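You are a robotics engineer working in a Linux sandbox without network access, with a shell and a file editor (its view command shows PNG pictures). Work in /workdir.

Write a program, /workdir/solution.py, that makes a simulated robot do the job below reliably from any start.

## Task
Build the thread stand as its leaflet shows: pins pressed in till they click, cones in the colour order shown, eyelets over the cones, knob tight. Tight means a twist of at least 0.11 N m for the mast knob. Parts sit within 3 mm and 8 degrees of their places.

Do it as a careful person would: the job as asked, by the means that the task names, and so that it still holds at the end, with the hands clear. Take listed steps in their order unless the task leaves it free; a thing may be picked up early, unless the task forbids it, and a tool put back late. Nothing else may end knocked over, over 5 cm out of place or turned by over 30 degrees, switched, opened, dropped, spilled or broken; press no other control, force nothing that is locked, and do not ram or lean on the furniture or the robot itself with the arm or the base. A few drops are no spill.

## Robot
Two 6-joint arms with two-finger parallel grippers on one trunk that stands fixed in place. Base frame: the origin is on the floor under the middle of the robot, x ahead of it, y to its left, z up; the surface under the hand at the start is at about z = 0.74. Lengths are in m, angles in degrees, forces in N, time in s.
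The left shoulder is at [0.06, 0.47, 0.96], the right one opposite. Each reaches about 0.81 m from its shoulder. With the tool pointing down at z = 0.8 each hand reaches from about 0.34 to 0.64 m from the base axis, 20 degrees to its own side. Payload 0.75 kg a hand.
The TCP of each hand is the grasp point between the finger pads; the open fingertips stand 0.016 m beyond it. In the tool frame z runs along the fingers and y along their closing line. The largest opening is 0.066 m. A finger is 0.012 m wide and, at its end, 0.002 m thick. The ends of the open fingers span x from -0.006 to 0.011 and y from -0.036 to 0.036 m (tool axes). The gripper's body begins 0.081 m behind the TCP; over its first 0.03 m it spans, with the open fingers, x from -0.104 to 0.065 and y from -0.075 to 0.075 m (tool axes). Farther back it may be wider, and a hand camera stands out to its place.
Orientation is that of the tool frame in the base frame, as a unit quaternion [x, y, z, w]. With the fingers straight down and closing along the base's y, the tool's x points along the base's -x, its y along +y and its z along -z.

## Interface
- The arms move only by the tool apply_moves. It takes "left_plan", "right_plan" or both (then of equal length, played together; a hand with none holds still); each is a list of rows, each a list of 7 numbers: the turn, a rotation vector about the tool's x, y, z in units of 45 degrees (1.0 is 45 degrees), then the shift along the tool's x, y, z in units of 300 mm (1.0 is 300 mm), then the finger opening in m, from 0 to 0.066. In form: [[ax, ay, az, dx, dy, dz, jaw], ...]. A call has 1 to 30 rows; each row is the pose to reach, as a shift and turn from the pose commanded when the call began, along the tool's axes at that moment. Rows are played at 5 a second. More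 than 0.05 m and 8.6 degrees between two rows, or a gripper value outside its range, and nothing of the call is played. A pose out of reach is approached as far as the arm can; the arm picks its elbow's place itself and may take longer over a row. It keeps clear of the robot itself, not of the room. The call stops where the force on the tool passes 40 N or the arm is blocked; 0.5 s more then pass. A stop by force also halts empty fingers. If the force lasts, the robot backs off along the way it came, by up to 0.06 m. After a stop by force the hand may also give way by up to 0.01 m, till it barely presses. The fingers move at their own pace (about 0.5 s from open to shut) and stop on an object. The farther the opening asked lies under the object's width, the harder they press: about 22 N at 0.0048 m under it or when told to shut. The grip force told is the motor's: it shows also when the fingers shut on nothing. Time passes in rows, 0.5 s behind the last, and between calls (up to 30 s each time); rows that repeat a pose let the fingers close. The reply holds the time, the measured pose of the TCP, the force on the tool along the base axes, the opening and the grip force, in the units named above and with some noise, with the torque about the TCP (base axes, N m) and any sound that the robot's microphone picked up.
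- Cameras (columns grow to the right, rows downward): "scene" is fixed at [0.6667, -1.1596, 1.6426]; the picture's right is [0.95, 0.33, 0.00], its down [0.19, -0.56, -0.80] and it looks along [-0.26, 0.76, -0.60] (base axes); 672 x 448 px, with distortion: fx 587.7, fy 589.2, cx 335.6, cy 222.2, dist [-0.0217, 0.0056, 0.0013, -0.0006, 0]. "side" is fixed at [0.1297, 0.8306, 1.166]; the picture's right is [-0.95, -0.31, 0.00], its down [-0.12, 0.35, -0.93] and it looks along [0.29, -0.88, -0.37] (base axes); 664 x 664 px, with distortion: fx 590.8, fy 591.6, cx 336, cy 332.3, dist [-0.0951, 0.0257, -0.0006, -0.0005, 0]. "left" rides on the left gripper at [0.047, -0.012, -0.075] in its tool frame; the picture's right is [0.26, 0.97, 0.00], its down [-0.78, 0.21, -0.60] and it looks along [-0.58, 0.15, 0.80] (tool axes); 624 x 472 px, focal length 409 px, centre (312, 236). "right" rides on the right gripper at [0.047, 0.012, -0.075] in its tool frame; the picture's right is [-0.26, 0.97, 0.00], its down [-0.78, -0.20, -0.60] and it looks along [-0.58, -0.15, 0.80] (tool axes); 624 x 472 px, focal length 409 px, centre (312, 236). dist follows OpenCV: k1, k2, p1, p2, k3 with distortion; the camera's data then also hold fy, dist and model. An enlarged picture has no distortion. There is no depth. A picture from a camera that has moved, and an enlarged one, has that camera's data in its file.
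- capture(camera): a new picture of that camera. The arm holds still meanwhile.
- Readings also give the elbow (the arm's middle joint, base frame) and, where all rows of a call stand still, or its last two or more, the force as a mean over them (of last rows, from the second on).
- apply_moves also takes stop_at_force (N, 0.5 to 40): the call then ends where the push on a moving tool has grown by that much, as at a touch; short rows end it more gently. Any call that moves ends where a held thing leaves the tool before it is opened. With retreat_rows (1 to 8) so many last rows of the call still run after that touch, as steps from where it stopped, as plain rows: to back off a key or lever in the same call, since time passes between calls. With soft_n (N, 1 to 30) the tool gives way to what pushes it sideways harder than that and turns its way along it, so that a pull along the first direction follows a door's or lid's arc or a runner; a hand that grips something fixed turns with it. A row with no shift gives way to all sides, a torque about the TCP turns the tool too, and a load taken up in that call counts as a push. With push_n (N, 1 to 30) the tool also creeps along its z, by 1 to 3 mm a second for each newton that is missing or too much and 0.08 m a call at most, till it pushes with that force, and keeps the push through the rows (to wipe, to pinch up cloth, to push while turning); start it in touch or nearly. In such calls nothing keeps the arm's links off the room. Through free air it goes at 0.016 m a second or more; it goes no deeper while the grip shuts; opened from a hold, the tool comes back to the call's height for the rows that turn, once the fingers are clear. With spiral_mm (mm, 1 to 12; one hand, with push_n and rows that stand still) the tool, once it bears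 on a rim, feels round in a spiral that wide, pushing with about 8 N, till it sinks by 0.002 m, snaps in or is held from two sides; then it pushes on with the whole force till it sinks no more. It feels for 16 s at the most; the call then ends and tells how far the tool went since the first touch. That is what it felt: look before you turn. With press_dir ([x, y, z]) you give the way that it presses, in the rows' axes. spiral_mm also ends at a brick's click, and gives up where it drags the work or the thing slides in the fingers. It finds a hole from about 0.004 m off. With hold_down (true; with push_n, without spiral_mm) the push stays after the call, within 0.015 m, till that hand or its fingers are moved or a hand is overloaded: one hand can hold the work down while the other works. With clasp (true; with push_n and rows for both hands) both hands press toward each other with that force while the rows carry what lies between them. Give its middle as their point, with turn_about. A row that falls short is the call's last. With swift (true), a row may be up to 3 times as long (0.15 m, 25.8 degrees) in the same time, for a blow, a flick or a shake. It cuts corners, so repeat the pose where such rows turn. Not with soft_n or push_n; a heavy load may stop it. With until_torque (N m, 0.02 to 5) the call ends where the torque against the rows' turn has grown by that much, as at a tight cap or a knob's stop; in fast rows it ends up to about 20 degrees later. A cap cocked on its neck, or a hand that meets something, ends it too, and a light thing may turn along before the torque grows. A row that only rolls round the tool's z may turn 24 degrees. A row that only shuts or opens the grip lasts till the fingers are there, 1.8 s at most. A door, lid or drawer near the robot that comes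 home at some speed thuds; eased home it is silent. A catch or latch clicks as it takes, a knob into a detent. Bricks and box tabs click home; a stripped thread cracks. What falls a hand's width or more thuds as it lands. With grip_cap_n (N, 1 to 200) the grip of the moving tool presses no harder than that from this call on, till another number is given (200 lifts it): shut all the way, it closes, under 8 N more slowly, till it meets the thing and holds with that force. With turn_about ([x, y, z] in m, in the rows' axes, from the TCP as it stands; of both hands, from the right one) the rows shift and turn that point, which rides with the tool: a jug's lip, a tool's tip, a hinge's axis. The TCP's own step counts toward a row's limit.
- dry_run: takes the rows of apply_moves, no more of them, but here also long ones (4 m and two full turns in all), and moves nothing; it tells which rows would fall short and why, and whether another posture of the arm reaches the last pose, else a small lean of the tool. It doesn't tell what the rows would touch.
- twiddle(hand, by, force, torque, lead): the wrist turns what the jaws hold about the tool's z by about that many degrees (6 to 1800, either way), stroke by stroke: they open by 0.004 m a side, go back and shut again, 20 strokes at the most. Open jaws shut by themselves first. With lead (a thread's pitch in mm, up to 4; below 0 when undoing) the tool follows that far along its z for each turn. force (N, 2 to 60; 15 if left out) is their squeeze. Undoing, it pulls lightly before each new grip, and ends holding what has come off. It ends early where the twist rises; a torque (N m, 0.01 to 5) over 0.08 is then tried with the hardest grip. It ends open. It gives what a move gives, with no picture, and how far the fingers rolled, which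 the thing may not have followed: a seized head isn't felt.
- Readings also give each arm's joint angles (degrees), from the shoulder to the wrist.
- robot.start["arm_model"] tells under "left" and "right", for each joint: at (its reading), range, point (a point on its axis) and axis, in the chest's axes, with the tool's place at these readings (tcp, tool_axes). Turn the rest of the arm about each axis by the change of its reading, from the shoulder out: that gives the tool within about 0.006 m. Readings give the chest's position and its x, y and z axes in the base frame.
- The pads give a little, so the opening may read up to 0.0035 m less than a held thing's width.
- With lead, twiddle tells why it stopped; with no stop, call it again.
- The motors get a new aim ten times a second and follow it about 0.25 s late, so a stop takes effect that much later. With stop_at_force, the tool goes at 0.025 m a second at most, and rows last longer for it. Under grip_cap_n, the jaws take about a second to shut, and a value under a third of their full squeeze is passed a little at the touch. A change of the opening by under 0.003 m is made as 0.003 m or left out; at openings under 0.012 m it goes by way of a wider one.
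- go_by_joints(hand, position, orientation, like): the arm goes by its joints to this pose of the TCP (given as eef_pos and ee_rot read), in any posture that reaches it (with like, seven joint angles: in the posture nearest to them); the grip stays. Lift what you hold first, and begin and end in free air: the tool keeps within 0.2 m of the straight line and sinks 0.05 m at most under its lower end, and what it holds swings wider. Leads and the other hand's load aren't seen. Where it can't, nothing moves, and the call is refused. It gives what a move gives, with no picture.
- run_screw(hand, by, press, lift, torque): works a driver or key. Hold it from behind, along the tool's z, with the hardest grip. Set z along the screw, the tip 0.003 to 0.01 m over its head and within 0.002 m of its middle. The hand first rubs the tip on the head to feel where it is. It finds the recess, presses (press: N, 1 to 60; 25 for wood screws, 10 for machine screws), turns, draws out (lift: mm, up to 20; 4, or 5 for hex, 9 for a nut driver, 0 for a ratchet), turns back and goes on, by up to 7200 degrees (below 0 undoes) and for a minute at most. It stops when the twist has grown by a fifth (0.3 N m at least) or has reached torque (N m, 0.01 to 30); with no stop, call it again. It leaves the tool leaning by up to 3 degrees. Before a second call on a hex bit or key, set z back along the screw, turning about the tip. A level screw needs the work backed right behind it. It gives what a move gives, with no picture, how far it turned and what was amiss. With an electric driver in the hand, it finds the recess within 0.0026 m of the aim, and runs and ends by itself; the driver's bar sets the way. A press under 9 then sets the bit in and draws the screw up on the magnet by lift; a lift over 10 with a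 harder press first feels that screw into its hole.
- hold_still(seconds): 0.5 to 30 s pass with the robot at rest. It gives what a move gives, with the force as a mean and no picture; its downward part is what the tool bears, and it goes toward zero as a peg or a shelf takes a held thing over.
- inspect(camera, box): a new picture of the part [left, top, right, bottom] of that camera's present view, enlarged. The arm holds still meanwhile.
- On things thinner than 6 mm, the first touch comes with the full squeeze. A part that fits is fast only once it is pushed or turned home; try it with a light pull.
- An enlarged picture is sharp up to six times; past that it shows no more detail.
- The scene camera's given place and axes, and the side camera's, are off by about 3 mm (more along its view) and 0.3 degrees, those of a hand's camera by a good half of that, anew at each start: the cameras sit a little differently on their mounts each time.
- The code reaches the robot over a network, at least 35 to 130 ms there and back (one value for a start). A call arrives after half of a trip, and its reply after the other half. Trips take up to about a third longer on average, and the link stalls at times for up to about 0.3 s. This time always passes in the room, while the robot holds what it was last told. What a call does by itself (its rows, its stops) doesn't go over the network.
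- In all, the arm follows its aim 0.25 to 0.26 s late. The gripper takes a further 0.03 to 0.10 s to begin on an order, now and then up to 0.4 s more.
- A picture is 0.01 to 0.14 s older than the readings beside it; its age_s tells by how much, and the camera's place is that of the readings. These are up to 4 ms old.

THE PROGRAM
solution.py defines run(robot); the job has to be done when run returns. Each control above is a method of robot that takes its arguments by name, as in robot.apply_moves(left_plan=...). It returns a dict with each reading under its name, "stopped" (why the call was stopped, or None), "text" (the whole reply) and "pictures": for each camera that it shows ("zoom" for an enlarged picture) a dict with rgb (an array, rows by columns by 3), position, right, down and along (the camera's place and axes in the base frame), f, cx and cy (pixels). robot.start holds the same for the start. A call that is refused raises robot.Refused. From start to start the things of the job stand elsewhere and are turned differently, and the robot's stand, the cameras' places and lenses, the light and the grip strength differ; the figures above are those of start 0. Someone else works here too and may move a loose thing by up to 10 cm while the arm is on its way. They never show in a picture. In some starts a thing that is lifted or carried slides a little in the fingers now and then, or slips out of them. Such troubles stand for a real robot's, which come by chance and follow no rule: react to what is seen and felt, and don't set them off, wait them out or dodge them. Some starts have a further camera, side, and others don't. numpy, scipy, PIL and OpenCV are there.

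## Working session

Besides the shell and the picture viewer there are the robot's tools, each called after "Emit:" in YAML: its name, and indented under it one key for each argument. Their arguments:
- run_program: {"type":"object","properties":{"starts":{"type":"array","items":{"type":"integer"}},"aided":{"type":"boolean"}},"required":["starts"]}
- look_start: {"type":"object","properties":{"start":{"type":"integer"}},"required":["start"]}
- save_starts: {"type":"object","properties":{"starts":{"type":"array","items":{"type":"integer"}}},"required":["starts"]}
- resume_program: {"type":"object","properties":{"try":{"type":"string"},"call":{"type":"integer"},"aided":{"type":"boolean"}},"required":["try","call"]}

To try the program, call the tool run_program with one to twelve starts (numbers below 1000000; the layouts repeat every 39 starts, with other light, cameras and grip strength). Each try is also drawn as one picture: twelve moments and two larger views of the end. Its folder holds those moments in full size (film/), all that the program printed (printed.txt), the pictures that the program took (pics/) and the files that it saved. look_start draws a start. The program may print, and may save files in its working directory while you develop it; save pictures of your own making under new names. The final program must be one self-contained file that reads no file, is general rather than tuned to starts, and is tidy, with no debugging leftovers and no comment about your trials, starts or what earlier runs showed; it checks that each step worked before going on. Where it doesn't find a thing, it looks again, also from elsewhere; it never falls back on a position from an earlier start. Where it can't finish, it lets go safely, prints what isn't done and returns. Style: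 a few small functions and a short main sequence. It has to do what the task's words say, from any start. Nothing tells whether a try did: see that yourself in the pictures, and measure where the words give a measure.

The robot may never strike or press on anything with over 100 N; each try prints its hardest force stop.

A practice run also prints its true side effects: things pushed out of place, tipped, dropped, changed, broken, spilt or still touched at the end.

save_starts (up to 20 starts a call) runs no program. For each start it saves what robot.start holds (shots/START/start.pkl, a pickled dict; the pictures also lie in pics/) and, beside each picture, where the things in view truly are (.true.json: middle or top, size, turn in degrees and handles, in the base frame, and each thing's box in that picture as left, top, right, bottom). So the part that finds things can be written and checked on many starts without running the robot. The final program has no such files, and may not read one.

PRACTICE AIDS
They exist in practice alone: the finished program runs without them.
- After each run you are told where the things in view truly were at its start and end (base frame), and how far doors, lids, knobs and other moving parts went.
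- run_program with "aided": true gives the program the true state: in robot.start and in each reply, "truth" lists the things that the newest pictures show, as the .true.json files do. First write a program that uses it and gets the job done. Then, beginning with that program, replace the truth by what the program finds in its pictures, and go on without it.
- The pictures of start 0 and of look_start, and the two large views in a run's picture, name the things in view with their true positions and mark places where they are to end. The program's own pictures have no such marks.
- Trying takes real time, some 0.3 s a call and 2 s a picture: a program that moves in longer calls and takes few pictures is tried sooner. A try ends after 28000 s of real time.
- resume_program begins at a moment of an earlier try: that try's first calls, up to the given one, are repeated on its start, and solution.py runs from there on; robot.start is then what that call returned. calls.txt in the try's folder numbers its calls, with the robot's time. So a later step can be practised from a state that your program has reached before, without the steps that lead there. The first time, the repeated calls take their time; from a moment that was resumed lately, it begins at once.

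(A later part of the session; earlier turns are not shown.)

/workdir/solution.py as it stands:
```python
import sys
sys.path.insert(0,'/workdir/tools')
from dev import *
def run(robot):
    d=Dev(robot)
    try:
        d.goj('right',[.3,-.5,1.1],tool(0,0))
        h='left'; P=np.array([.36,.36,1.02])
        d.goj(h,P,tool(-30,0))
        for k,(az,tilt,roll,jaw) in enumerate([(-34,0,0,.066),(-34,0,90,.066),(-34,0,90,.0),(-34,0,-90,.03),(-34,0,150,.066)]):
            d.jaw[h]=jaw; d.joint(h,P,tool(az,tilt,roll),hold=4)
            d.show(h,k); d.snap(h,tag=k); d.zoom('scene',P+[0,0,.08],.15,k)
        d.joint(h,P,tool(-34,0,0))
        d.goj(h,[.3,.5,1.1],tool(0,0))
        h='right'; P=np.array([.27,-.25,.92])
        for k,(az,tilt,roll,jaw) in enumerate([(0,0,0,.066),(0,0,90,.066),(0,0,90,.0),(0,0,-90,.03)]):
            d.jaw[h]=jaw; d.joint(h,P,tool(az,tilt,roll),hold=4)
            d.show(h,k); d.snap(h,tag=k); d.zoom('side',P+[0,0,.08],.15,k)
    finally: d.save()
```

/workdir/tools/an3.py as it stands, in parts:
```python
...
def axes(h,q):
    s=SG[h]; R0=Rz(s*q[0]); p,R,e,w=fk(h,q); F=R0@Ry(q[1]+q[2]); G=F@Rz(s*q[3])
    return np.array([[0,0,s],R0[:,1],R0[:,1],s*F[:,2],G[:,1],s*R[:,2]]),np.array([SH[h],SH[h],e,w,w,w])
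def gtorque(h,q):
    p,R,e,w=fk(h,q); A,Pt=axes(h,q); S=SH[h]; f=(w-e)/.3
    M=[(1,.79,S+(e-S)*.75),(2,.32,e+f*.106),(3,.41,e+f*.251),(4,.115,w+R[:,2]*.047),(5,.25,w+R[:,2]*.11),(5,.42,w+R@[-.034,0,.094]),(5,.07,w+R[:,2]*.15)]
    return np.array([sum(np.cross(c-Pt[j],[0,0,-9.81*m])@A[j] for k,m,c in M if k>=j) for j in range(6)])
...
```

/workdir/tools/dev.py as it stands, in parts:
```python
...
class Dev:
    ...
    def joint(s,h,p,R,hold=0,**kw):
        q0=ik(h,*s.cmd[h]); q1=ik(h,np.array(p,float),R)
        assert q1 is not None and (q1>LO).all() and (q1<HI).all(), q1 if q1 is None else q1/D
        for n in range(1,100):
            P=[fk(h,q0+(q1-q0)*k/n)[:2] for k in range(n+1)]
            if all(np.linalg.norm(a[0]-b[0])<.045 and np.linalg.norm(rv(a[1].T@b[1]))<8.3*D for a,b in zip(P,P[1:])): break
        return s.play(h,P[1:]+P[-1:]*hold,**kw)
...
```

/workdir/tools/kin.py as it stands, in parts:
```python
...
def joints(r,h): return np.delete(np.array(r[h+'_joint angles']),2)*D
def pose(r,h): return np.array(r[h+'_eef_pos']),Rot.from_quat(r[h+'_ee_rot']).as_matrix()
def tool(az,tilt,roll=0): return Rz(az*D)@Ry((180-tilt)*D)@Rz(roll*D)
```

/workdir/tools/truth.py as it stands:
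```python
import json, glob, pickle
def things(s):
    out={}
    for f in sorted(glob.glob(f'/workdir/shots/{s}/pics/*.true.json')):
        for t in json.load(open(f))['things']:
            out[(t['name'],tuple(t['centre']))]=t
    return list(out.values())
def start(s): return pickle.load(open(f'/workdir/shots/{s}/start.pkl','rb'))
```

View /workdir/view/a.png

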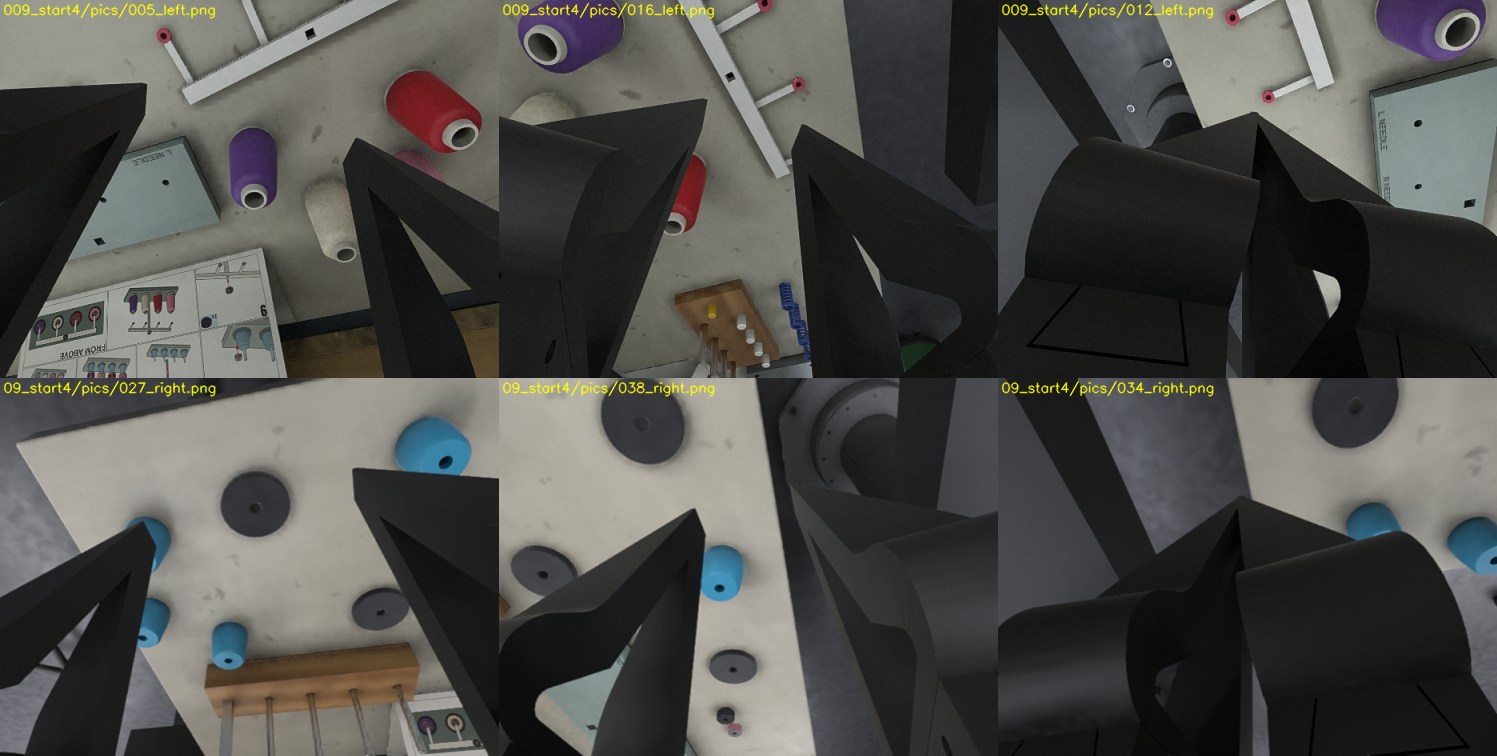

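```bash
cd /workdir; python - <<'E'
import sys; sys.path.insert(0,'tools')
from truth import *; from kin import *
import numpy as np
s=start(0); print(s.keys()); print({k:v for k,v in s['pictures']['left'].items() if k!='rgb'})
print(s['arm_model']['left'] if len(str(s['arm_model']['left']))<1500 else str(s['arm_model']['left'])[:1500])
A=[];Z=[]
for i in range(39):
    s=start(i); r=[]
    for h in SH:
        p,R=pose(s,h); r.append(np.linalg.norm(fk(h,joints(s,h))[0]-p))
    A.append([*s['chest position'],*r,*s['left_eef_pos'],*s['right_eef_pos']]); Z.append(min(t['foot_top_z'][0] for t in things(i)))
A=np.array(A); print(A.min(0),A.max(0),set(Z))
E
cat runs/008_start4/printed.txt | head -40; cat runs/008_start4/solution.py
```

```text
dict_keys(['stopped', 'text', 'time_s', 'left_eef_pos', 'left_ee_rot', 'left_contact_force', 'left_moment', 'left_finger_gap', 'left_finger_force', 'left_joint angles', 'left_elbow', 'right_eef_pos', 'right_ee_rot', 'right_contact_force', 'right_moment', 'right_finger_gap', 'right_finger_force', 'right_joint angles', 'right_elbow', 'chest position', 'chest axes', 'pictures', 'arm_model'])
{'position': array([ 0.2372, -0.0574,  1.053 ]), 'right': array([-0.25  ,  0.968 ,  0.0232]), 'down': array([0.7814, 0.1875, 0.5952]), 'along': array([ 0.5718,  0.167 , -0.8032]), 'f': 408.7, 'cx': 312.0, 'cy': 236.0, 'age_s': 0.044}
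{'at': [66.38, 55.24, 0.0, 16.36, -0.01, 109.74, 66.07], 'range': [[-175.0, 175.0], [-104.0, 70.0], [0.0, 0.0], [2.0, 178.0], [-175.0, 175.0], [-105.0, 126.0], [-175.0, 175.0]], 'point': [[0.06, 0.47, -0.048], [0.06, 0.47, 0.0], [0.06, 0.47, 0.0], [0.1723, 0.2131, 0.1221], [0.2484, 0.0392, 0.1853], [0.2864, -0.0477, 0.2169], [0.2854, -0.0455, 0.1121]], 'axis': [[0.0, 0.0, -1.0], [0.9162, 0.4007, 0.0], [0.0, 0.0, 0.0], [0.9162, 0.4007, 0.0], [-0.3802, 0.8694, -0.3157], [0.9162, 0.4007, 0.0001], [0.0092, -0.0214, 0.9997]], 'slides': [False, False, False, False, False, False, False], 'tcp': [0.2846, -0.0435, 0.0172], 'tool_axes': [[-1.0, 0.0044, 0.0085], [0.0046, 0.9998, 0.0214], [-0.0084, 0.0214, -0.9997]]}
[-2.00000000e-04 -2.00000000e-04  9.59800000e-01  1.30044794e-04
  7.23006004e-05  2.74300000e-01 -4.34000000e-02  9.76900000e-01
  2.95300000e-01 -7.44200000e-01  9.70500000e-01] [ 2.00000000e-04  3.00000000e-04  9.60300000e-01  8.11395366e-04
  6.65926355e-04  3.52300000e-01  1.39900000e-01  1.06640000e+00
  4.17400000e-01 -1.64900000e-01  1.11110000e+00] {0.74}
import sys
sys.path.insert(0,'/workdir/tools')
from dev import *
def run(robot):
    d=Dev(robot); rec=[]; Q={}
    def both(T,tag):
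        kw={}
        for h in T:
            p0,R0=d.cmd[h]; p,R=T[h]; kw[h+'_plan']=[[float(x) for x in (*rv(R0.T@R)/(45*D),*(R0.T@(p-p0))/.3,.066)]]; d.cmd[h]=T[h]
        r=d.take(robot.apply_moves(**kw))
        for h in T: rec.append((h,tag,r['time_s'],ik(h,*T[h]),joints(r,h),*pose(r,h),r[h+'_contact_force'],r[h+'_moment'],T[h]))
    try:
        for h,az in(('left',-15),('right',15)):
            p=SH[h]+[.45*np.cos(az*D),.45*np.sin(az*D),.08]
            d.goj(h,p,tool(az,10)); Q[h]=ik(h,p,tool(az,10))
        for k in range(70):
            s=1 if k<40 else -1
            p,R=d.cmd['left']; p2,R2=d.cmd['right']; both({'left':(p+s*.0003*Rz(-15*D)[:,0],R),'right':(p2+s*.0003*Rz(15*D)[:,1],R2)},'a')
        for k in range(40):
            s=1 if k%2 else -1
            p,R=d.cmd['left']; p2,R2=d.cmd['right']; both({'left':(p,R@Rz(s*2*D)),'right':(p2,R2@Rz(.02*D))},'b')
    finally: pickle.dump(rec,open('rec.pkl','wb'))
```

```bash
cd /workdir; ls runs/006_start4 runs/007_start4; cat runs/006_start4/solution.py; cat runs/007_start4/solution.py
```

```text
runs/006_start4:
calls.txt
film
film.png
pics
printed.txt
rec.pkl
solution.py

runs/007_start4:
calls.txt
film
film.png
pics
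printed.txt
rec.pkl
solution.py
import sys
sys.path.insert(0,'/workdir/tools')
from dev import *
def run(robot):
    d=Dev(robot); rec=[]
    def go(h,q,hold=0,tag=''):
        r=d.play(h,[fk(h,q)[:2]]*(1+hold)); note(h,q,tag)
    def note(h,q,tag):
        r=d.last; p,R=pose(r,h); qr=joints(r,h)
        rec.append((h,tag,r['time_s'],q.copy(),qr,p,R,r[h+'_contact_force'],r[h+'_moment']))
        print(h,tag,r['time_s'],'cmd',(q/D).round(2),'err',((qr-q)/D).round(2),r[h+'_contact_force'])
    try:
        d.goj('right',[.3,-.4,1.1],tool(0,0))
        for h,az in(('left',-35),('right',35)):
            p=SH[h]+[.5*np.cos(az*D),.5*np.sin(az*D),.03]
            d.goj(h,p,tool(az,10)); q=ik(h,p,tool(az,10)); note(h,q,'goj')
            for k in range(4): go(h,q,4,'wait')
            for sgn in(1,-1,-1,1):
                for k in range(5):
                    q=q+sgn*.4*D; go(h,q,0,'step')
                go(h,q,0,'wait'); go(h,q,4,'wait')
            for sgn in(1,-1):
                q=q+sgn*np.array([3,1.5,1.5,2,2,2])*D; go(h,q,0,'big')
                for k in range(3): go(h,q,0,'wait')
            d.goj(h,SH[h]+[.3,0,.1],tool(0,0))
    finally: pickle.dump(rec,open('rec.pkl','wb'))
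import sys
sys.path.insert(0,'/workdir/tools')
from dev import *
def run(robot):
    d=Dev(robot); rec=[]; Q={}
    def both(T,tag):
        kw={}
        for h in T:
            p0,R0=d.cmd[h]; p,R=T[h]; kw[h+'_plan']=[[float(x) for x in (*rv(R0.T@R)/(45*D),*(R0.T@(p-p0))/.3,.066)]]; d.cmd[h]=T[h]
        r=d.take(robot.apply_moves(**kw))
        for h in T: rec.append((h,tag,r['time_s'],ik(h,*T[h]),joints(r,h),*pose(r,h),r[h+'_contact_force'],r[h+'_moment'],T[h]))
    try:
        for h,az in(('left',-15),('right',15)):
            p=SH[h]+[.45*np.cos(az*D),.45*np.sin(az*D),.08]
            d.goj(h,p,tool(az,10)); Q[h]=ik(h,p,tool(az,10))
        for k in range(50):
            s=1 if k<30 else -1
            Q['left'][0]+=s*.07*D; Q['right'][5]+=s*.15*D; both({h:fk(h,Q[h])[:2] for h in Q},'a')
        for k in range(50):
            s=1 if k<30 else -1
            Q['left'][4]+=s*.1*D; p,R=d.cmd['right']; both({'left':fk('left',Q['left'])[:2],'right':(p-[0,0,.001*s],R)},'b')
    finally: pickle.dump(rec,open('rec.pkl','wb'))
```

```bash
cd /workdir; python - <<'E'
import sys,pickle; sys.path.insert(0,'tools')
from an3 import *
rec=pickle.load(open('runs/006_start4/rec.pkl','rb'))
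for h in SH:
    E=[];T=[];G=[]
    for r in rec:
        if r[0]!=h: continue
        _,tag,t,qc,qr,p,R,F,M=r
        A,Pt=axes(h,qr); J=np.r_[np.cross(A,p-Pt).T,A.T]
        tau=J.T@np.r_[F,M]; E.append((qr-qc)); T.append(tau); G.append(gtorque(h,qr))
    E,T,G=map(np.array,(E,T,G))
    for j in range(6):
        k,b=np.polyfit(E[:,j],T[:,j],1); print(h,j,'K',round(k,1),'b',round(b,2),'g',G[:,j].mean().round(2),'res',np.std(T[:,j]-k*E[:,j]-b).round(3),'tau range',T[:,j].min().round(2),T[:,j].max().round(2),'e range',(E[:,j].min()/D).round(2),(E[:,j].max()/D).round(2))
E
sed -n 1,42p runs/006_start4/printed.txt | cut -c1-170
```

```text
left 0 K 27.6 b 0.06 g 0.0 res 0.264 tau range -0.58 0.6 e range -0.5 0.4
left 1 K 76.2 b -1.73 g 7.77 res 0.566 tau range -1.47 2.05 e range 0.39 2.29
left 2 K 105.5 b -0.67 g 4.07 res 0.758 tau range -2.3 1.67 e range -0.44 0.96
left 3 K 33.9 b 0.06 g -0.0 res 0.142 tau range -0.32 0.32 e range -0.2 0.2
left 4 K 4.8 b -0.3 g 0.24 res 0.587 tau range -1.71 0.49 e range -0.25 0.65
left 5 K 8.8 b 0.01 g 0.0 res 0.037 tau range -0.1 0.12 e range -0.6 0.6
right 0 K 18.1 b -0.03 g 0.0 res 0.272 tau range -0.7 0.49 e range -0.5 0.3
right 1 K 65.8 b -1.16 g 7.75 res 0.615 tau range -1.38 1.49 e range 0.39 2.29
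right 2 K 96.6 b -0.42 g 4.07 res 0.539 tau range -1.65 2.46 e range -0.44 1.16
right 3 K 25.4 b -0.0 g -0.0 res 0.124 tau range -0.31 0.29 e range -0.3 0.3
right 4 K 4.3 b 0.04 g 0.25 res 0.583 tau range -1.26 1.48 e range -0.35 0.85
right 5 K 8.8 b -0.0 g 0.0 res 0.045 tau range -0.13 0.1 e range -0.8 0.6
left goj 3.0 cmd [35.   21.71 73.94  0.   74.35 -0.  ] err [ 0.2   2.19 -0.44 -0.1   0.55  0.5 ] [7.2, -5.5, 0.8]
left wait 4.6 cmd [35.   21.71 73.94  0.   74.35 -0.  ] err [ 0.2   2.09 -0.34 -0.1   0.55  0.4 ] [7.0, -4.1, -0.3]
left wait 6.2 cmd [35.   21.71 73.94  0.   74.35 -0.  ] err [ 0.2   2.09 -0.24 -0.1   0.55  0.4 ] [5.9, -5.0, 0.3]
left wait 7.8 cmd [35.   21.71 73.94  0.   74.35 -0.  ] err [ 0.2   1.99 -0.24 -0.1   0.55  0.4 ] [5.7, -4.8, 0.7]
left wait 9.4 cmd [35.   21.71 73.94  0.   74.35 -0.  ] err [ 0.2   1.99 -0.24 -0.1   0.55  0.4 ] [4.4, -4.7, 0.4]
left step 10.2 cmd [35.4  22.11 74.34  0.4  74.75  0.4 ] err [-0.2   1.59  0.16 -0.2  -0.15  0.  ] [6.6, -3.7, 1.2]
left step 11.0 cmd [35.8  22.51 74.74  0.8  75.15  0.8 ] err [-0.3   1.19 -0.14 -0.1   0.25 -0.3 ] [1.5, 0.2, 1.5]
left step 11.8 cmd [36.2  22.91 75.14  1.2  75.55  1.2 ] err [-0.5   0.79  0.26 -0.1  -0.25 -0.5 ] [3.0, -2.1, 2.1]
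left step 12.7 cmd [36.6  23.31 75.54  1.6  75.95  1.6 ] err [-0.4   0.39 -0.04 -0.2   0.05 -0.5 ] [1.1, -1.3, 1.6]
left step 13.5 cmd [37.   23.71 75.94  2.   76.35  2.  ] err [-0.2   0.79 -0.34 -0.2   0.35 -0.5 ] [0.0, 0.2, 1.0]
left wait 14.3 cmd [37.   23.71 75.94  2.   76.35  2.  ] err [-0.2   0.79 -0.34 -0.1   0.35 -0.5 ] [-1.1, 1.7, 0.9]
left wait 15.9 cmd [37.   23.71 75.94  2.   76.35  2.  ] err [-0.2   0.89 -0.34 -0.1   0.35 -0.5 ] [-0.6, 0.8, 1.4]
left step 16.7 cmd [36.6  23.31 75.54  1.6  75.95  1.6 ] err [ 0.2   1.29  0.06  0.1   0.15 -0.1 ] [0.8, -1.6, 0.3]
left step 17.6 cmd [36.2  22.91 75.14  1.2  75.55  1.2 ] err [ 0.4   1.69  0.36 -0.    0.55  0.3 ] [-1.9, 0.7, -1.4]
left step 18.4 cmd [35.8  22.51 74.74  0.8  75.15  0.8 ] err [0.1  1.99 0.66 0.2  0.35 0.1 ] [-1.3, 1.1, -3.8]
left step 19.3 cmd [35.4  22.11 74.34  0.4  74.75  0.4 ] err [0.3  2.09 0.86 0.1  0.25 0.4 ] [0.3, -0.7, -4.1]
left step 20.1 cmd [35.   21.71 73.94  0.   74.35  0.  ] err [ 0.2   2.29  0.36 -0.    0.65  0.5 ] [-0.3, 0.0, -2.8]
left wait 20.9 cmd [35.   21.71 73.94  0.   74.35  0.  ] err [ 0.2   2.29  0.26 -0.    0.65  0.4 ] [-1.5, -0.5, -3.7]
left wait 22.5 cmd [35.   21.71 73.94  0.   74.35  0.  ] err [ 0.2   2.29  0.16 -0.    0.65  0.4 ] [-0.6, -0.5, -2.4]
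left step 23.3 cmd [34.6  21.31 73.54 -0.4  73.95 -0.4 ] err [0.4  2.19 0.46 0.1  0.55 0.2 ] [0.6, -1.5, -2.4]
left step 24.1 cmd [34.2  20.91 73.14 -0.8  73.55 -0.8 ] err [0.2  1.79 0.86 0.2  0.25 0.2 ] [0.4, -0.8, -1.8]
left step 24.9 cmd [33.8  20.51 72.74 -1.2  73.15 -1.2 ] err [0.3  1.79 0.96 0.2  0.35 0.3 ] [-0.2, -0.9, -3.2]
left step 25.8 cmd [33.4  20.11 72.34 -1.6  72.75 -1.6 ] err [ 0.4   1.99  0.96 -0.1   0.25  0.6 ] [0.1, 0.1, -2.3]
left step 26.6 cmd [33.   19.71 71.94 -2.   72.35 -2.  ] err [0.3  1.89 0.86 0.1  0.55 0.5 ] [-1.2, -0.7, -3.0]
left wait 27.4 cmd [33.   19.71 71.94 -2.   72.35 -2.  ] err [ 0.3   1.89  0.86 -0.    0.55  0.5 ] [-1.0, -0.8, -3.0]
left wait 29.0 cmd [33.   19.71 71.94 -2.   72.35 -2.  ] err [ 0.3   1.89  0.76 -0.    0.55  0.5 ] [0.7, -0.9, -2.4]
left step 29.8 cmd [33.4  20.11 72.34 -1.6  72.75 -1.6 ] err [-0.1   1.49  0.36 -0.2   0.05  0.1 ] [5.2, -2.7, 0.9]
left step 30.6 cmd [33.8  20.51 72.74 -1.2  73.15 -1.2 ] err [-0.2   1.09  0.16 -0.1  -0.05 -0.1 ] [2.8, -2.1, 1.7]
left step 31.4 cmd [34.2  20.91 73.14 -0.8  73.55 -0.8 ] err [-0.4   0.69  0.16 -0.1   0.25 -0.4 ] [0.0, 1.6, 0.8]
left step 32.2 cmd [34.6  21.31 73.54 -0.4  73.95 -0.4 ] err [-0.3   0.39  0.16 -0.2  -0.05 -0.3 ] [0.8, -0.6, 2.9]
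left step 33.0 cmd [35.   21.71 73.94  0.   74.35 -0.  ] err [-0.3   0.49  0.06 -0.1   0.25 -0.4 ] [1.6, 0.0, 1.6]
left wait 33.9 cmd [35.   21.71 73.94  0.   74.35 -0.  ] err [-0.3   0.49  0.06 -0.1   0.25 -0.4 ] [0.2, 0.4, 1.5]
left wait 35.5 cmd [35.   21.71 73.94  0.   74.35 -0.  ] err [-0.3   0.49  0.06 -0.1   0.25 -0.4 ] [-0.4, -0.5, 2.0]
left big 36.3 cmd [38.   23.21 75.44  2.   76.35  2.  ] err [-0.2   0.69 -0.24 -0.2  -0.05 -0.6 ] [0.0, -0.4, 2.1]
left wait 37.1 cmd [38.   23.21 75.44  2.   76.35  2.  ] err [-0.2   0.69 -0.14 -0.2  -0.05 -0.6 ] [0.7, -0.9, 1.1]
left wait 37.9 cmd [38.   23.21 75.44  2.   76.35  2.  ] err [-0.2   0.69 -0.14 -0.2  -0.05 -0.6 ] [0.0, -0.5, 1.8]
left wait 38.7 cmd [38.   23.21 75.44  2.   76.35  2.  ] err [-0.2   0.69 -0.04 -0.1  -0.05 -0.6 ] [0.9, -0.4, 2.4]
left big 39.5 cmd [35.   21.71 73.94  0.   74.35  0.  ] err [0.1  2.19 0.96 0.2  0.05 0.2 ] [0.0, 0.3, -2.4]
left wait 40.4 cmd [35.   21.71 73.94  0.   74.35  0.  ] err [0.1  2.19 0.86 0.2  0.05 0.2 ] [-0.6, 0.3, -2.3]
left wait 41.2 cmd [35.   21.71 73.94  0.   74.35  0.  ] err [0.1  2.09 0.86 0.2  0.05 0.2 ] [-0.5, -0.2, -2.2]
left wait 42.0 cmd [35.   21.71 73.94  0.   74.35  0.  ] err [0.1  2.09 0.86 0.2  0.05 0.2 ] [0.6, 0.0, -2.7]
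right goj 45.1 cmd [35.   21.71 73.94  0.   74.35 -0.  ] err [-0.2   0.49  1.06  0.1   0.25  0.4 ] [-4.5, -4.7, -2.5]
```

```bash
mkdir -p /workdir/src /workdir/exp; cd /workdir/src
cat > a_geometry.py <<'E'
"""Builds the thread stand of the leaflet with two arms and their hand cameras."""
from itertools import product

import cv2
import numpy as np
from numpy.linalg import inv, norm
from scipy.spatial.transform import Rotation

DEG, MM = np.pi / 180, 1e-3
X, Y, Z = np.eye(3)
TABLE = 0.74


class Trouble(Exception):
    """A step did not work out."""


# ---------------------------------------------------------------- geometry

def shift(p):
    pose = np.tile(np.eye(4), np.shape(p)[:-1] + (1, 1))
    pose[..., :3, 3] = p
    return pose


def spin(axis, angle):
    i, j = (axis + 1) % 3, (axis + 2) % 3
    pose = np.tile(np.eye(4), np.shape(angle) + (1, 1))
    pose[..., i, i] = pose[..., j, j] = np.cos(angle)
    pose[..., j, i], pose[..., i, j] = np.sin(angle), -np.sin(angle)
    return pose


def twist(v):
    pose = shift(v[:3])
    pose[:3, :3] = cv2.Rodrigues(np.array(v[3:], float))[0]
    return pose


def untwist(pose):
    return np.concatenate([pose[..., :3, 3], Rotation.from_matrix(pose[..., :3, :3]).as_rotvec()], -1)


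def carry(pose, points):
    return points @ pose[..., :3, :3].swapaxes(-1, -2) + pose[..., None, :3, 3]


def unit(v):
    return v / np.maximum(norm(v, axis=-1, keepdims=True), 1e-12)


def heading(v):
    return np.arctan2(v[..., 1], v[..., 0])


def wrap(angle):
    return (angle + np.pi) % (2 * np.pi) - np.pi


def pointing(point, azimuth, tilt):
    """Tool pose at a point, with the fingers leaning from straight down toward an azimuth."""
    return shift(point) @ spin(2, azimuth) @ spin(1, np.pi - tilt)


def slopes(function, x, step=1e-5):
    here = function(x)
    return np.stack([(function(x + step * e) - here) / step for e in np.eye(len(x))], -1)


# -------------------------------------------------------------- kinematics

SHOULDERS = {'left': np.array([.06, .47, .96]), 'right': np.array([.06, -.47, .96])}
UPPER, FORE, HAND = np.array([.05955, 0, .3]), .3, .19974
LINKS = [(2, 0 * Z), (1, 0 * Z), (1, UPPER), (2, FORE * Z), (1, 0 * Z), (2, 0 * Z)]
CRANK = np.arctan2(UPPER[0], UPPER[2])
LOWEST, HIGHEST = np.array([[-150, -98, 33, -165, 10, -165], [150, 66, 172, 165, 121, 165]]) * DEG
MASSES = [(1, .79, .75 * UPPER), (2, .32, .106 * Z), (3, .41, -.049 * Z), (4, .115, .047 * Z),
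          (5, .74, np.array([-.019, 0, .105]))]


def chain(shoulder, q):
    """Poses of the six joints and of the tool."""
    poses = [shift(shoulder)]
    for k, (axis, offset) in enumerate(LINKS):
        poses.append(poses[-1] @ shift(offset) @ spin(axis, q[..., k]))
    return poses[1:] + [poses[-1] @ shift(HAND * Z)]


def levers(poses, point):
    """How fast a point that rides with the tool moves with each joint."""
    return np.stack([np.cross(pose[..., :3, axis], point - pose[..., :3, 3])
                     for pose, (axis, _) in zip(poses, LINKS)], -1)


def weight_torques(q, load=0.):
    poses = chain(0 * Z, q)
    return sum(-9.81 * mass * levers(poses, carry(poses[link], at[None])[..., 0, :])[..., 2, :]
               * (np.arange(6) <= link) for link, mass, at in MASSES + [(5, load, HAND * Z)])


def solve(shoulder, tool):
    """Joint angles for tool poses; not a number where they are out of reach."""
    wrist = tool[..., :3, 3] - HAND * tool[..., :3, 2] - shoulder
    waist, upper = heading(wrist), norm(UPPER)
    bend = np.arccos(np.clip(((wrist ** 2).sum(-1) - upper ** 2 - FORE ** 2) / (2 * upper * FORE), -1, 1))
    lean = (np.arctan2(norm(wrist[..., :2], axis=-1), wrist[..., 2])
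            - np.arctan2(FORE * np.sin(bend), upper + FORE * np.cos(bend)))
    rest = spin(1, -lean - bend) @ spin(2, -waist) @ tool
    return np.stack([waist, lean - CRANK, bend + CRANK, heading(rest[..., :, 2]),
                     np.arccos(np.clip(rest[..., 2, 2], -1, 1)), np.arctan2(rest[..., 2, 1], -rest[..., 2, 0])], -1)


def reachable(q):
    return ((q > LOWEST) & (q < HIGHEST)).all(-1)


# ------------------------------------------------------------------ belief

class Belief:
    """One Kalman filter over the arms' reading errors and the poses of all things."""

    def __init__(self):
        self.x, self.cov = np.zeros(0), np.zeros((0, 0))

    def add(self, sigmas):
        slots = len(self.x) + np.arange(len(sigmas))
        self.x, self.cov = np.pad(self.x, (0, len(slots))), np.pad(self.cov, (0, len(slots)))
        self.fade(slots, sigmas)
        return slots

    def fade(self, slots, sigmas, keep=0.):
        """Forgets these values, or all but a share of them."""
        self.x[slots] *= keep
        self.cov[slots] *= keep
        self.cov[:, slots] *= keep
        self.cov[slots, slots] += (1 - keep ** 2) * np.square(sigmas)

    def predict(self, pose_of, slots):
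        """A pose that depends on these values, its slopes and its covariance."""
        def varied(values):
            x = self.x.copy()
            x[slots] = values
            return untwist(inv(pose) @ pose_of(x))
        pose, jacobian = pose_of(self.x), np.zeros((6, len(self.x)))
        jacobian[:, slots] = slopes(varied, self.x[slots])
        return pose, jacobian, jacobian @ self.cov @ jacobian.T + np.diag(np.repeat([.1 * MM, .02 * DEG], 3) ** 2)

    def correct(self, jacobian, before, change, after):
        gain = self.cov @ jacobian.T @ inv(before)
        self.x += gain @ change
        self.cov -= gain @ (before - after) @ gain.T
        self.cov = (self.cov + self.cov.T) / 2
E
cat > b_shapes.py <<'E'


# ------------------------------------------------------------------ shapes
# An edge point is a row of five vectors: its place, its direction, the normals of the two faces that
# meet there, and the way in which the colour changes on leaving the thing (zero where any way will do).

ANY, DARK = np.zeros(3), np.ones(3) / 3
COOL = np.array([1, -.5, -.5])


def edge_rows(*columns):
    return np.stack(np.broadcast_arrays(*columns), -2).reshape(-1, 5, 3)


def around(count, offset=0.):
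    angle = (np.arange(count) + offset) * 2 * np.pi / count
    return np.stack([np.cos(angle), np.sin(angle), 0 * angle], -1)


def stroke(a, b, spacing):
    count = int(np.clip(norm(b - a, axis=-1).max() / spacing, 2, 36))
    return a + np.multiply.outer((np.arange(count) + .5) / count, b - a)


def lathe(profile, tint, at=(0, 0, 0), foot=True):
    """Edges and bulk of a round body, from its (radius, height) pairs in mm, bottom up."""
    (r, z), at = np.array(profile).T * MM, np.array(at) * MM
    faces = np.r_[[[0, -1]], unit(np.c_[np.diff(z), -np.diff(r)]), [[0, 1]]]
    edges = []
    for k in range(not foot, len(r)):
        out = around(int(np.clip(r[k] / (.4 * MM), 14, 56)))
        below, above = (out * a + Z * b for a, b in faces[k:k + 2])
        edges.append(edge_rows(at + out * r[k] + Z * z[k], np.cross(Z, out), below, above, tint))
    for k in range(len(r) - 1):
        a, b = (at + around(60) * r[i] + Z * z[i] for i in (k, k + 1))
        sides = (around(60, half) * faces[k + 1, 0] + Z * faces[k + 1, 1] for half in (-.5, .5))
        edges.append(edge_rows(stroke(a, b, 2.5 * MM), unit(b - a), *sides, tint))
    bulk = [[*(at + Z * (z[k] + z[k + 1]) / 2), 0, 0, (z[k + 1] - z[k]) / 2, max(r[k:k + 2])] for k in range(len(r) - 1)]
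    return np.concatenate(edges), bulk


def block(low, high, tint, foot=True):
    """Edges and bulk of a box between two corners in mm."""
    middle, half = (np.add(high, low) * MM / 2, np.subtract(high, low) * MM / 2)
    edges = []
    for k, a, b in product(range(3), (-1, 1), (-1, 1)):
        along, first, second = np.roll(np.eye(3), -k, 0) * [[1], [a], [b]]
        if foot or (first + second)[2] >= 0:
            centre = middle + (first + second) * half
            edges.append(edge_rows(stroke(centre - along * half, centre + along * half, 3 * MM), along, first, second, tint))
    return np.concatenate(edges), [[*middle, *half, 0]]


def hole(at, size, square=False, tint=DARK):
    """The rim of a hole in a top face; its half width and place are in mm."""
    out = around(4 if square else 16)
    along = np.cross(Z, out)
    rim = stroke(out - along, out + along, .45) if square else out
    return edge_rows((at + rim * size) * MM, along, Z + out * 1e-3, 0 * Z, tint), []


class Shape:
    def __init__(self, *pieces):
        self.edges = np.concatenate([edges for edges, _ in pieces])
        self.bulk = np.array([row for _, bulk in pieces for row in bulk])

    def outline(self, eye):
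        """Places, directions, outward directions and tints of the edge points that an eye sees."""
        place, along, first, second, tint = self.edges.transpose(1, 0, 2)
        facing = [((eye - place) * face).sum(1) > 0 for face in (first, second)]
        crease = facing[0] & facing[1] & ((first * second).sum(1) < .5)
        keep = (facing[0] != facing[1]) | crease
        outward = np.where(second.any(1)[:, None], first + second, first * [1, 1, 0])
        return place[keep], along[keep], unit(outward[keep]), (tint * ~crease[:, None])[keep]

    def distance(self, points):
        gap = np.abs(points[..., None, :] - self.bulk[:, :3]) - self.bulk[:, 3:6]
        side = norm(np.maximum(gap[..., :2], 0), axis=-1) + np.minimum(gap[..., :2].max(-1), 0) - self.bulk[:, 6]
        return (np.hypot(np.maximum(side, 0), np.maximum(gap[..., 2], 0))
                + np.minimum(np.maximum(side, gap[..., 2]), 0)).min(-1)


HOLES = [np.array([0, y, 18]) for y in (129, 43, -43, -129)]
SOCKET, PEG = np.array([60, 0, 18]), np.array([60, -129, 18])
BASE = Shape(block((-42, -170, 0), (78, 170, 18), COOL, foot=False), hole(SOCKET, 6.15, square=True),
             *(hole(at, 4.15) for at in HOLES))
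E
cat > c_vision.py <<'E'


# ------------------------------------------------------------------ vision

FINGER = np.array([[x * w, y, z] for x in (-1, 1) for w, y, z in
                   [(7.5, -1, 18), (7.5, 4, 18), (29, -1, -43), (29, 24, -43), (33, -1, -52), (33, 48, -52)]]) * MM


class Thing:
    """A part whose pose is estimated, in the room or in the hand that holds it."""

    def __init__(self, belief, name, shape, pose, sigmas):
        self.belief, self.name, self.shape = belief, name, shape
        self.slots = belief.add(sigmas)
        self.origin, self.holder = pose, None

    def suppose(self, pose, sigmas, holder=None):
        self.origin, self.holder = (inv(holder.tool()) @ pose if holder else pose), holder
        self.belief.fade(self.slots, sigmas)

    def local(self, x=None):
        return self.origin @ twist((self.belief.x if x is None else x)[self.slots])

    def pose(self, x=None):
        return self.holder.tool(x) @ self.local(x) if self.holder else self.local(x)

    def point(self, at=(0, 0, 0)):
        return carry(self.pose(), np.array([at]) * MM)[0]


class View:
    """A picture of a hand camera."""

    def __init__(self, arm, picture):
        self.arm, self.rgb = arm, picture['rgb']
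        self.image = cv2.GaussianBlur(self.rgb.astype(np.float32), (0, 0), .8)
        self.f, self.centre = picture['f'], np.array([picture['cx'], picture['cy']]) - .5
        self.size = np.array(self.rgb.shape[1::-1])
        told = shift(picture['position'])
        told[:3, :3] = Rotation.from_matrix(np.transpose([picture[k] for k in ('right', 'down', 'along')])).as_matrix()
        self.q = arm.q + slopes(lambda q: 0 * q, arm.q) @ arm.q
        self.mount = inv(chain(arm.shoulder, self.q)[-1]) @ told
        self.clear = np.ones(self.rgb.shape[:2], np.uint8)
        for side in (-1, 1):
            corners = self.pixels(carry(inv(self.mount), (FINGER + Y * arm.gap / 2) * [1, side, 1]))
            cv2.fillConvexPoly(self.clear, cv2.convexHull(np.clip(corners, -2e4, 2e4).astype(np.int32)), 0)

    def camera(self, x=None):
        x = self.arm.belief.x if x is None else x
        return self.arm.tool(x, self.q) @ self.mount @ twist(x[self.arm.mount_slots])

    def pixels(self, points):
        return points[..., :2] / np.maximum(points[..., 2:], 2 * MM) * self.f + self.centre

    def sample(self, image, uv):
        flat = uv.astype(np.float32).reshape(-1, uv.shape[-2], 2)
        values = [cv2.remap(image, flat[k:k + 30000], None, cv2.INTER_LINEAR) for k in range(0, len(flat), 30000)]
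        return np.concatenate(values).reshape(uv.shape[:-1] + image.shape[2:])

    def edges(self, shape, pose):
        """A shape's edge points in view: in its own frame, in pixels, their normals and their tints."""
        place, along, outward, tint = shape.outline(inv(pose)[:3, 3])
        uv, ahead, outside = (self.pixels(carry(pose, place + 1e-4 * step)) for step in (0, along, outward))
        normal = unit(ahead - uv) @ [[0, 1], [-1, 0]]
        normal *= np.sign(((outside - uv) * normal).sum(1))[:, None]
        seen = (self.sample(self.clear, uv) > 0) & ((uv > 3) & (uv < self.size - 4)).all(1) if len(uv) else []
        return place[seen], uv[seen], normal[seen], tint[seen]


def contrast(change, tint):
    return np.where(tint.any(-1), (change * tint).sum(-1), norm(change, axis=-1) / 3 ** .5)


def rough_fit(view, shape, pose, root):
    """Tries poses over the likely range; returns the best, in standard deviations, and the step in pixels."""
    place, uv, normal, tint = (a[::len(a) // 150 + 1] for a in view.edges(shape, pose))
    moves = slopes(lambda w: view.pixels(carry(pose @ twist(root @ w), place)), np.zeros(6))
    _, spans, ways = np.linalg.svd((moves * normal[..., None]).sum(1), full_matrices=False)
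    spans = 3.5 * spans[:4] / np.sqrt(len(uv) / 2)
    step = next(s for s in 1.5 * 1.15 ** np.arange(60) if np.prod(2 * np.round(spans / s) + 1) < 12000)
    trials = np.array(list(product(*(np.arange(-round(s / step), round(s / step) + 1) * step * 3.5 / s for s in spans))))
    trials = trials[norm(trials, axis=1) < 4] @ ways[:4]
    image = cv2.GaussianBlur(view.image, (0, 0), .45 * step)
    at = uv + (moves @ trials.T).transpose(2, 0, 1)
    strength = contrast(view.sample(image, at + .8 * step * normal) - view.sample(image, at - .8 * step * normal), tint)
    score = (np.tanh(strength / 12) * view.sample(view.clear, at)).mean(1) - .004 * (trials ** 2).sum(1)
    return trials[score.argmax()], step


def nearest_edges(view, uv, normal, tint, reach):
    """For each point, how far along its normal the picture's edge lies, and how sure that is."""
    steps = np.arange(-reach - 1, reach + 2)[:, None]
    profile = sum(view.sample(view.image, (uv + k * normal @ [[0, 1], [-1, 0]])[:, None] + steps * normal[:, None])
                  for k in (-1, 0, 1)) / 3
    strength = contrast((profile[:, 2:] - profile[:, :-2]) / 2, tint[:, None])
    best = np.clip((strength * np.exp(-.7 * (steps[1:-1, 0] / reach) ** 2)).argmax(1), 1, 2 * reach - 1)
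    a, b, c = (strength[np.arange(len(uv)), best + k] for k in (-1, 0, 1))
    offset = best - reach + np.clip((a - c) / 2 / np.minimum(a - 2 * b + c, -1e-6), -1, 1)
    return offset, np.clip((b - 1) / 3, 0, 1) * (b >= np.maximum(a, c))


def align(view, shape, pose, spread):
    """Fits a shape to a picture: the change of its pose, its new covariance and the share of edges met."""
    root = np.linalg.cholesky(spread)
    if len(view.edges(shape, pose)[0]) < 12:
        return None, None, 0
    w, step = rough_fit(view, shape, pose, root)
    slack = np.hypot(.5, .12 * MM * view.f / norm(pose[:3, 3]))
    for reach in np.ceil(np.geomspace(max(2.5 * step, 4 * slack), 4 * slack, 5)).astype(int):
        place, uv, normal, tint = view.edges(shape, pose @ twist(root @ w))
        if len(uv) < 12:
            return None, None, 0
        miss, sure = nearest_edges(view, uv, normal, tint, reach)
        rates = slopes(lambda v: (view.pixels(carry(pose @ twist(root @ v), place)) * normal).sum(1), w)
        for scale in (1, .5, .3):
            weight = sure / (1 + (miss / (scale * reach)) ** 2) ** 2 / slack ** 2 * min(1, 60 / len(uv))
            certainty = rates.T @ (rates * weight[:, None]) + np.eye(6)
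            change = np.linalg.solve(certainty, rates.T @ (weight * miss) - w)
            w, miss = w + change, miss - rates @ change
    met = sure * (np.abs(miss) < 2 * slack)
    TRACE(view, uv + normal * (rates @ change)[:, None], met, w)  # dev
    return root @ w, root @ inv(certainty) @ root.T, met.mean() * (norm(w) < 6)


def measure(view, thing, least=.45):
    """Corrects the belief by how a thing shows in a picture; tells whether it was found."""
    slots = np.unique(np.r_[view.arm.slots, thing.slots, thing.holder.slots if thing.holder else []]).astype(int)
    pose, jacobian, spread = thing.belief.predict(lambda x: inv(view.camera(x)) @ thing.pose(x), slots)
    change, after, share = align(view, thing.shape, pose, spread)
    NOTE(thing, share, change, after, least)  # dev
    if share >= least:
        thing.belief.correct(jacobian, spread, change, after)
    return share >= least
E
```

```text
(no output)
```

```bash
cd /workdir/runs/005_start4/pics; cat 004_left.json; echo; cat 005_zoom.json; echo; cat 006_zoom.json; echo; head -8 ../calls.txt | cut -c1-200; cd /workdir; python - <<'E'
import sys; sys.path.insert(0,'tools')
from truth import *; from kin import *
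exec(open('src/a_geometry.py').read())
np.set_printoptions(precision=5,suppress=True)
for h in SH:
    M=[]
    for i in range(39):
        s=start(i); pic=s['pictures'][h]; told=shift(pic['position']); told[:3,:3]=Rotation.from_matrix(np.transpose([pic[k] for k in('right','down','along')])).as_matrix()
        q=np.delete(s['arm_model'][h]['at'],2)*DEG*[SG[h],1,1,SG[h],1,SG[h]]
        T=chain(SHOULDERS[h],q)[-1]; M.append(untwist(inv(T)@told))
        assert np.allclose(solve(SHOULDERS[h],T),q), (q,solve(SHOULDERS[h],T))
    print(h,np.mean(M,0),np.std(M,0))
E
```

```text
{"position": [0.3736, 0.1077, 0.9928], "right": [-0.2598, 0.9656, 0.0099], "down": [0.78, 0.2039, 0.5915], "along": [0.5692, 0.1614, -0.8062], "f": 408.7, "cx": 312.0, "cy": 236.0, "age_s": 0.053}
{"position": [0.0746, 0.8436, 1.4224], "right": [-0.8332, -0.5529, 0.0], "down": [-0.3195, 0.4815, -0.8161], "along": [0.4513, -0.68, -0.5778], "f": 1186.8, "cx": 185.2, "cy": 376.8, "age_s": 0.052}
{"position": [0.2452, -0.871, 1.1442], "right": [0.9744, -0.225, 0.0], "down": [-0.0756, -0.3273, -0.9419], "along": [0.2119, 0.9178, -0.3359], "f": 1952.0, "cx": 436.8, "cy": 732.1, "age_s": 0.027}
1 1.9 s go_by_joints
2 2.9 s go_by_joints
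3 4.6 s apply_moves
4 4.7 s capture
5 4.8 s inspect
6 4.9 s inspect
7 6.8 s apply_moves
8 6.9 s capture
left [ 0.04706 -0.01271 -0.07568 -0.54462 -0.41908  1.26324] [0.00063 0.0006  0.00012 0.00087 0.00112 0.00114]
right [ 0.04726  0.01249 -0.07561 -0.44899 -0.58326  1.75976] [0.00035 0.0004  0.0001  0.00107 0.0012  0.00115]
```

```bash
cd /workdir; python - <<'E'
import sys; sys.path.insert(0,'tools')
from truth import *; from kin import *
exec(open('src/a_geometry.py').read())
np.set_printoptions(precision=5,suppress=True,linewidth=150)
for h in SH:
    M=[];Q=[];Q2=[]
    for i in range(39):
        s=start(i); pic=s['pictures'][h]; told=shift(pic['position']); told[:3,:3]=Rotation.from_matrix(np.transpose([pic[k] for k in('right','down','along')])).as_matrix()
        m=s['arm_model'][h]; T=shift(np.add(m['tcp'],[0,0,.96])); T[:3,:3]=Rotation.from_matrix(np.transpose(m['tool_axes'])).as_matrix()
        M.append(untwist(inv(T)@told))
        T2=shift(s[h+'_eef_pos']); T2[:3,:3]=Rotation.from_quat(s[h+'_ee_rot']).as_matrix()
        sg=np.array([SG[h],1,1,SG[h],1,SG[h]])
        Q.append(untwist(inv(T)@T2)); Q2.append((solve(SHOULDERS[h],T)-np.delete(m['at'],2)*DEG*sg)/DEG)
    print(h,np.mean(M,0),np.std(M,0)); print(np.mean(Q,0),np.std(Q,0)); print(np.mean(Q2,0),np.std(Q2,0))
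E
```

```text
left [ 0.04707 -0.01267 -0.07571 -0.54398 -0.41865  1.26416] [0.00062 0.0006  0.00013 0.00087 0.00108 0.00114]
[ 0.00002 -0.00002  0.00001 -0.00009  0.00009  0.00043] [0.0001  0.00009 0.00012 0.00092 0.00062 0.00077]
[-0.00989 -0.0153   0.02568  0.03904 -0.03528 -0.04896] [0.0043  0.01199 0.02193 0.0043  0.01243 0.0073 ]
right [ 0.04729  0.01245 -0.07564 -0.44846 -0.58245  1.75911] [0.00034 0.00041 0.0001  0.00104 0.00119 0.00116]
[ 0.00002 -0.00001 -0.      -0.00012  0.00036 -0.00017] [0.00012 0.00011 0.0001  0.00087 0.00077 0.00069]
[ 0.00547 -0.01249  0.01459 -0.0203  -0.03871  0.05037] [0.00689 0.00688 0.00744 0.01539 0.00635 0.00752]
```

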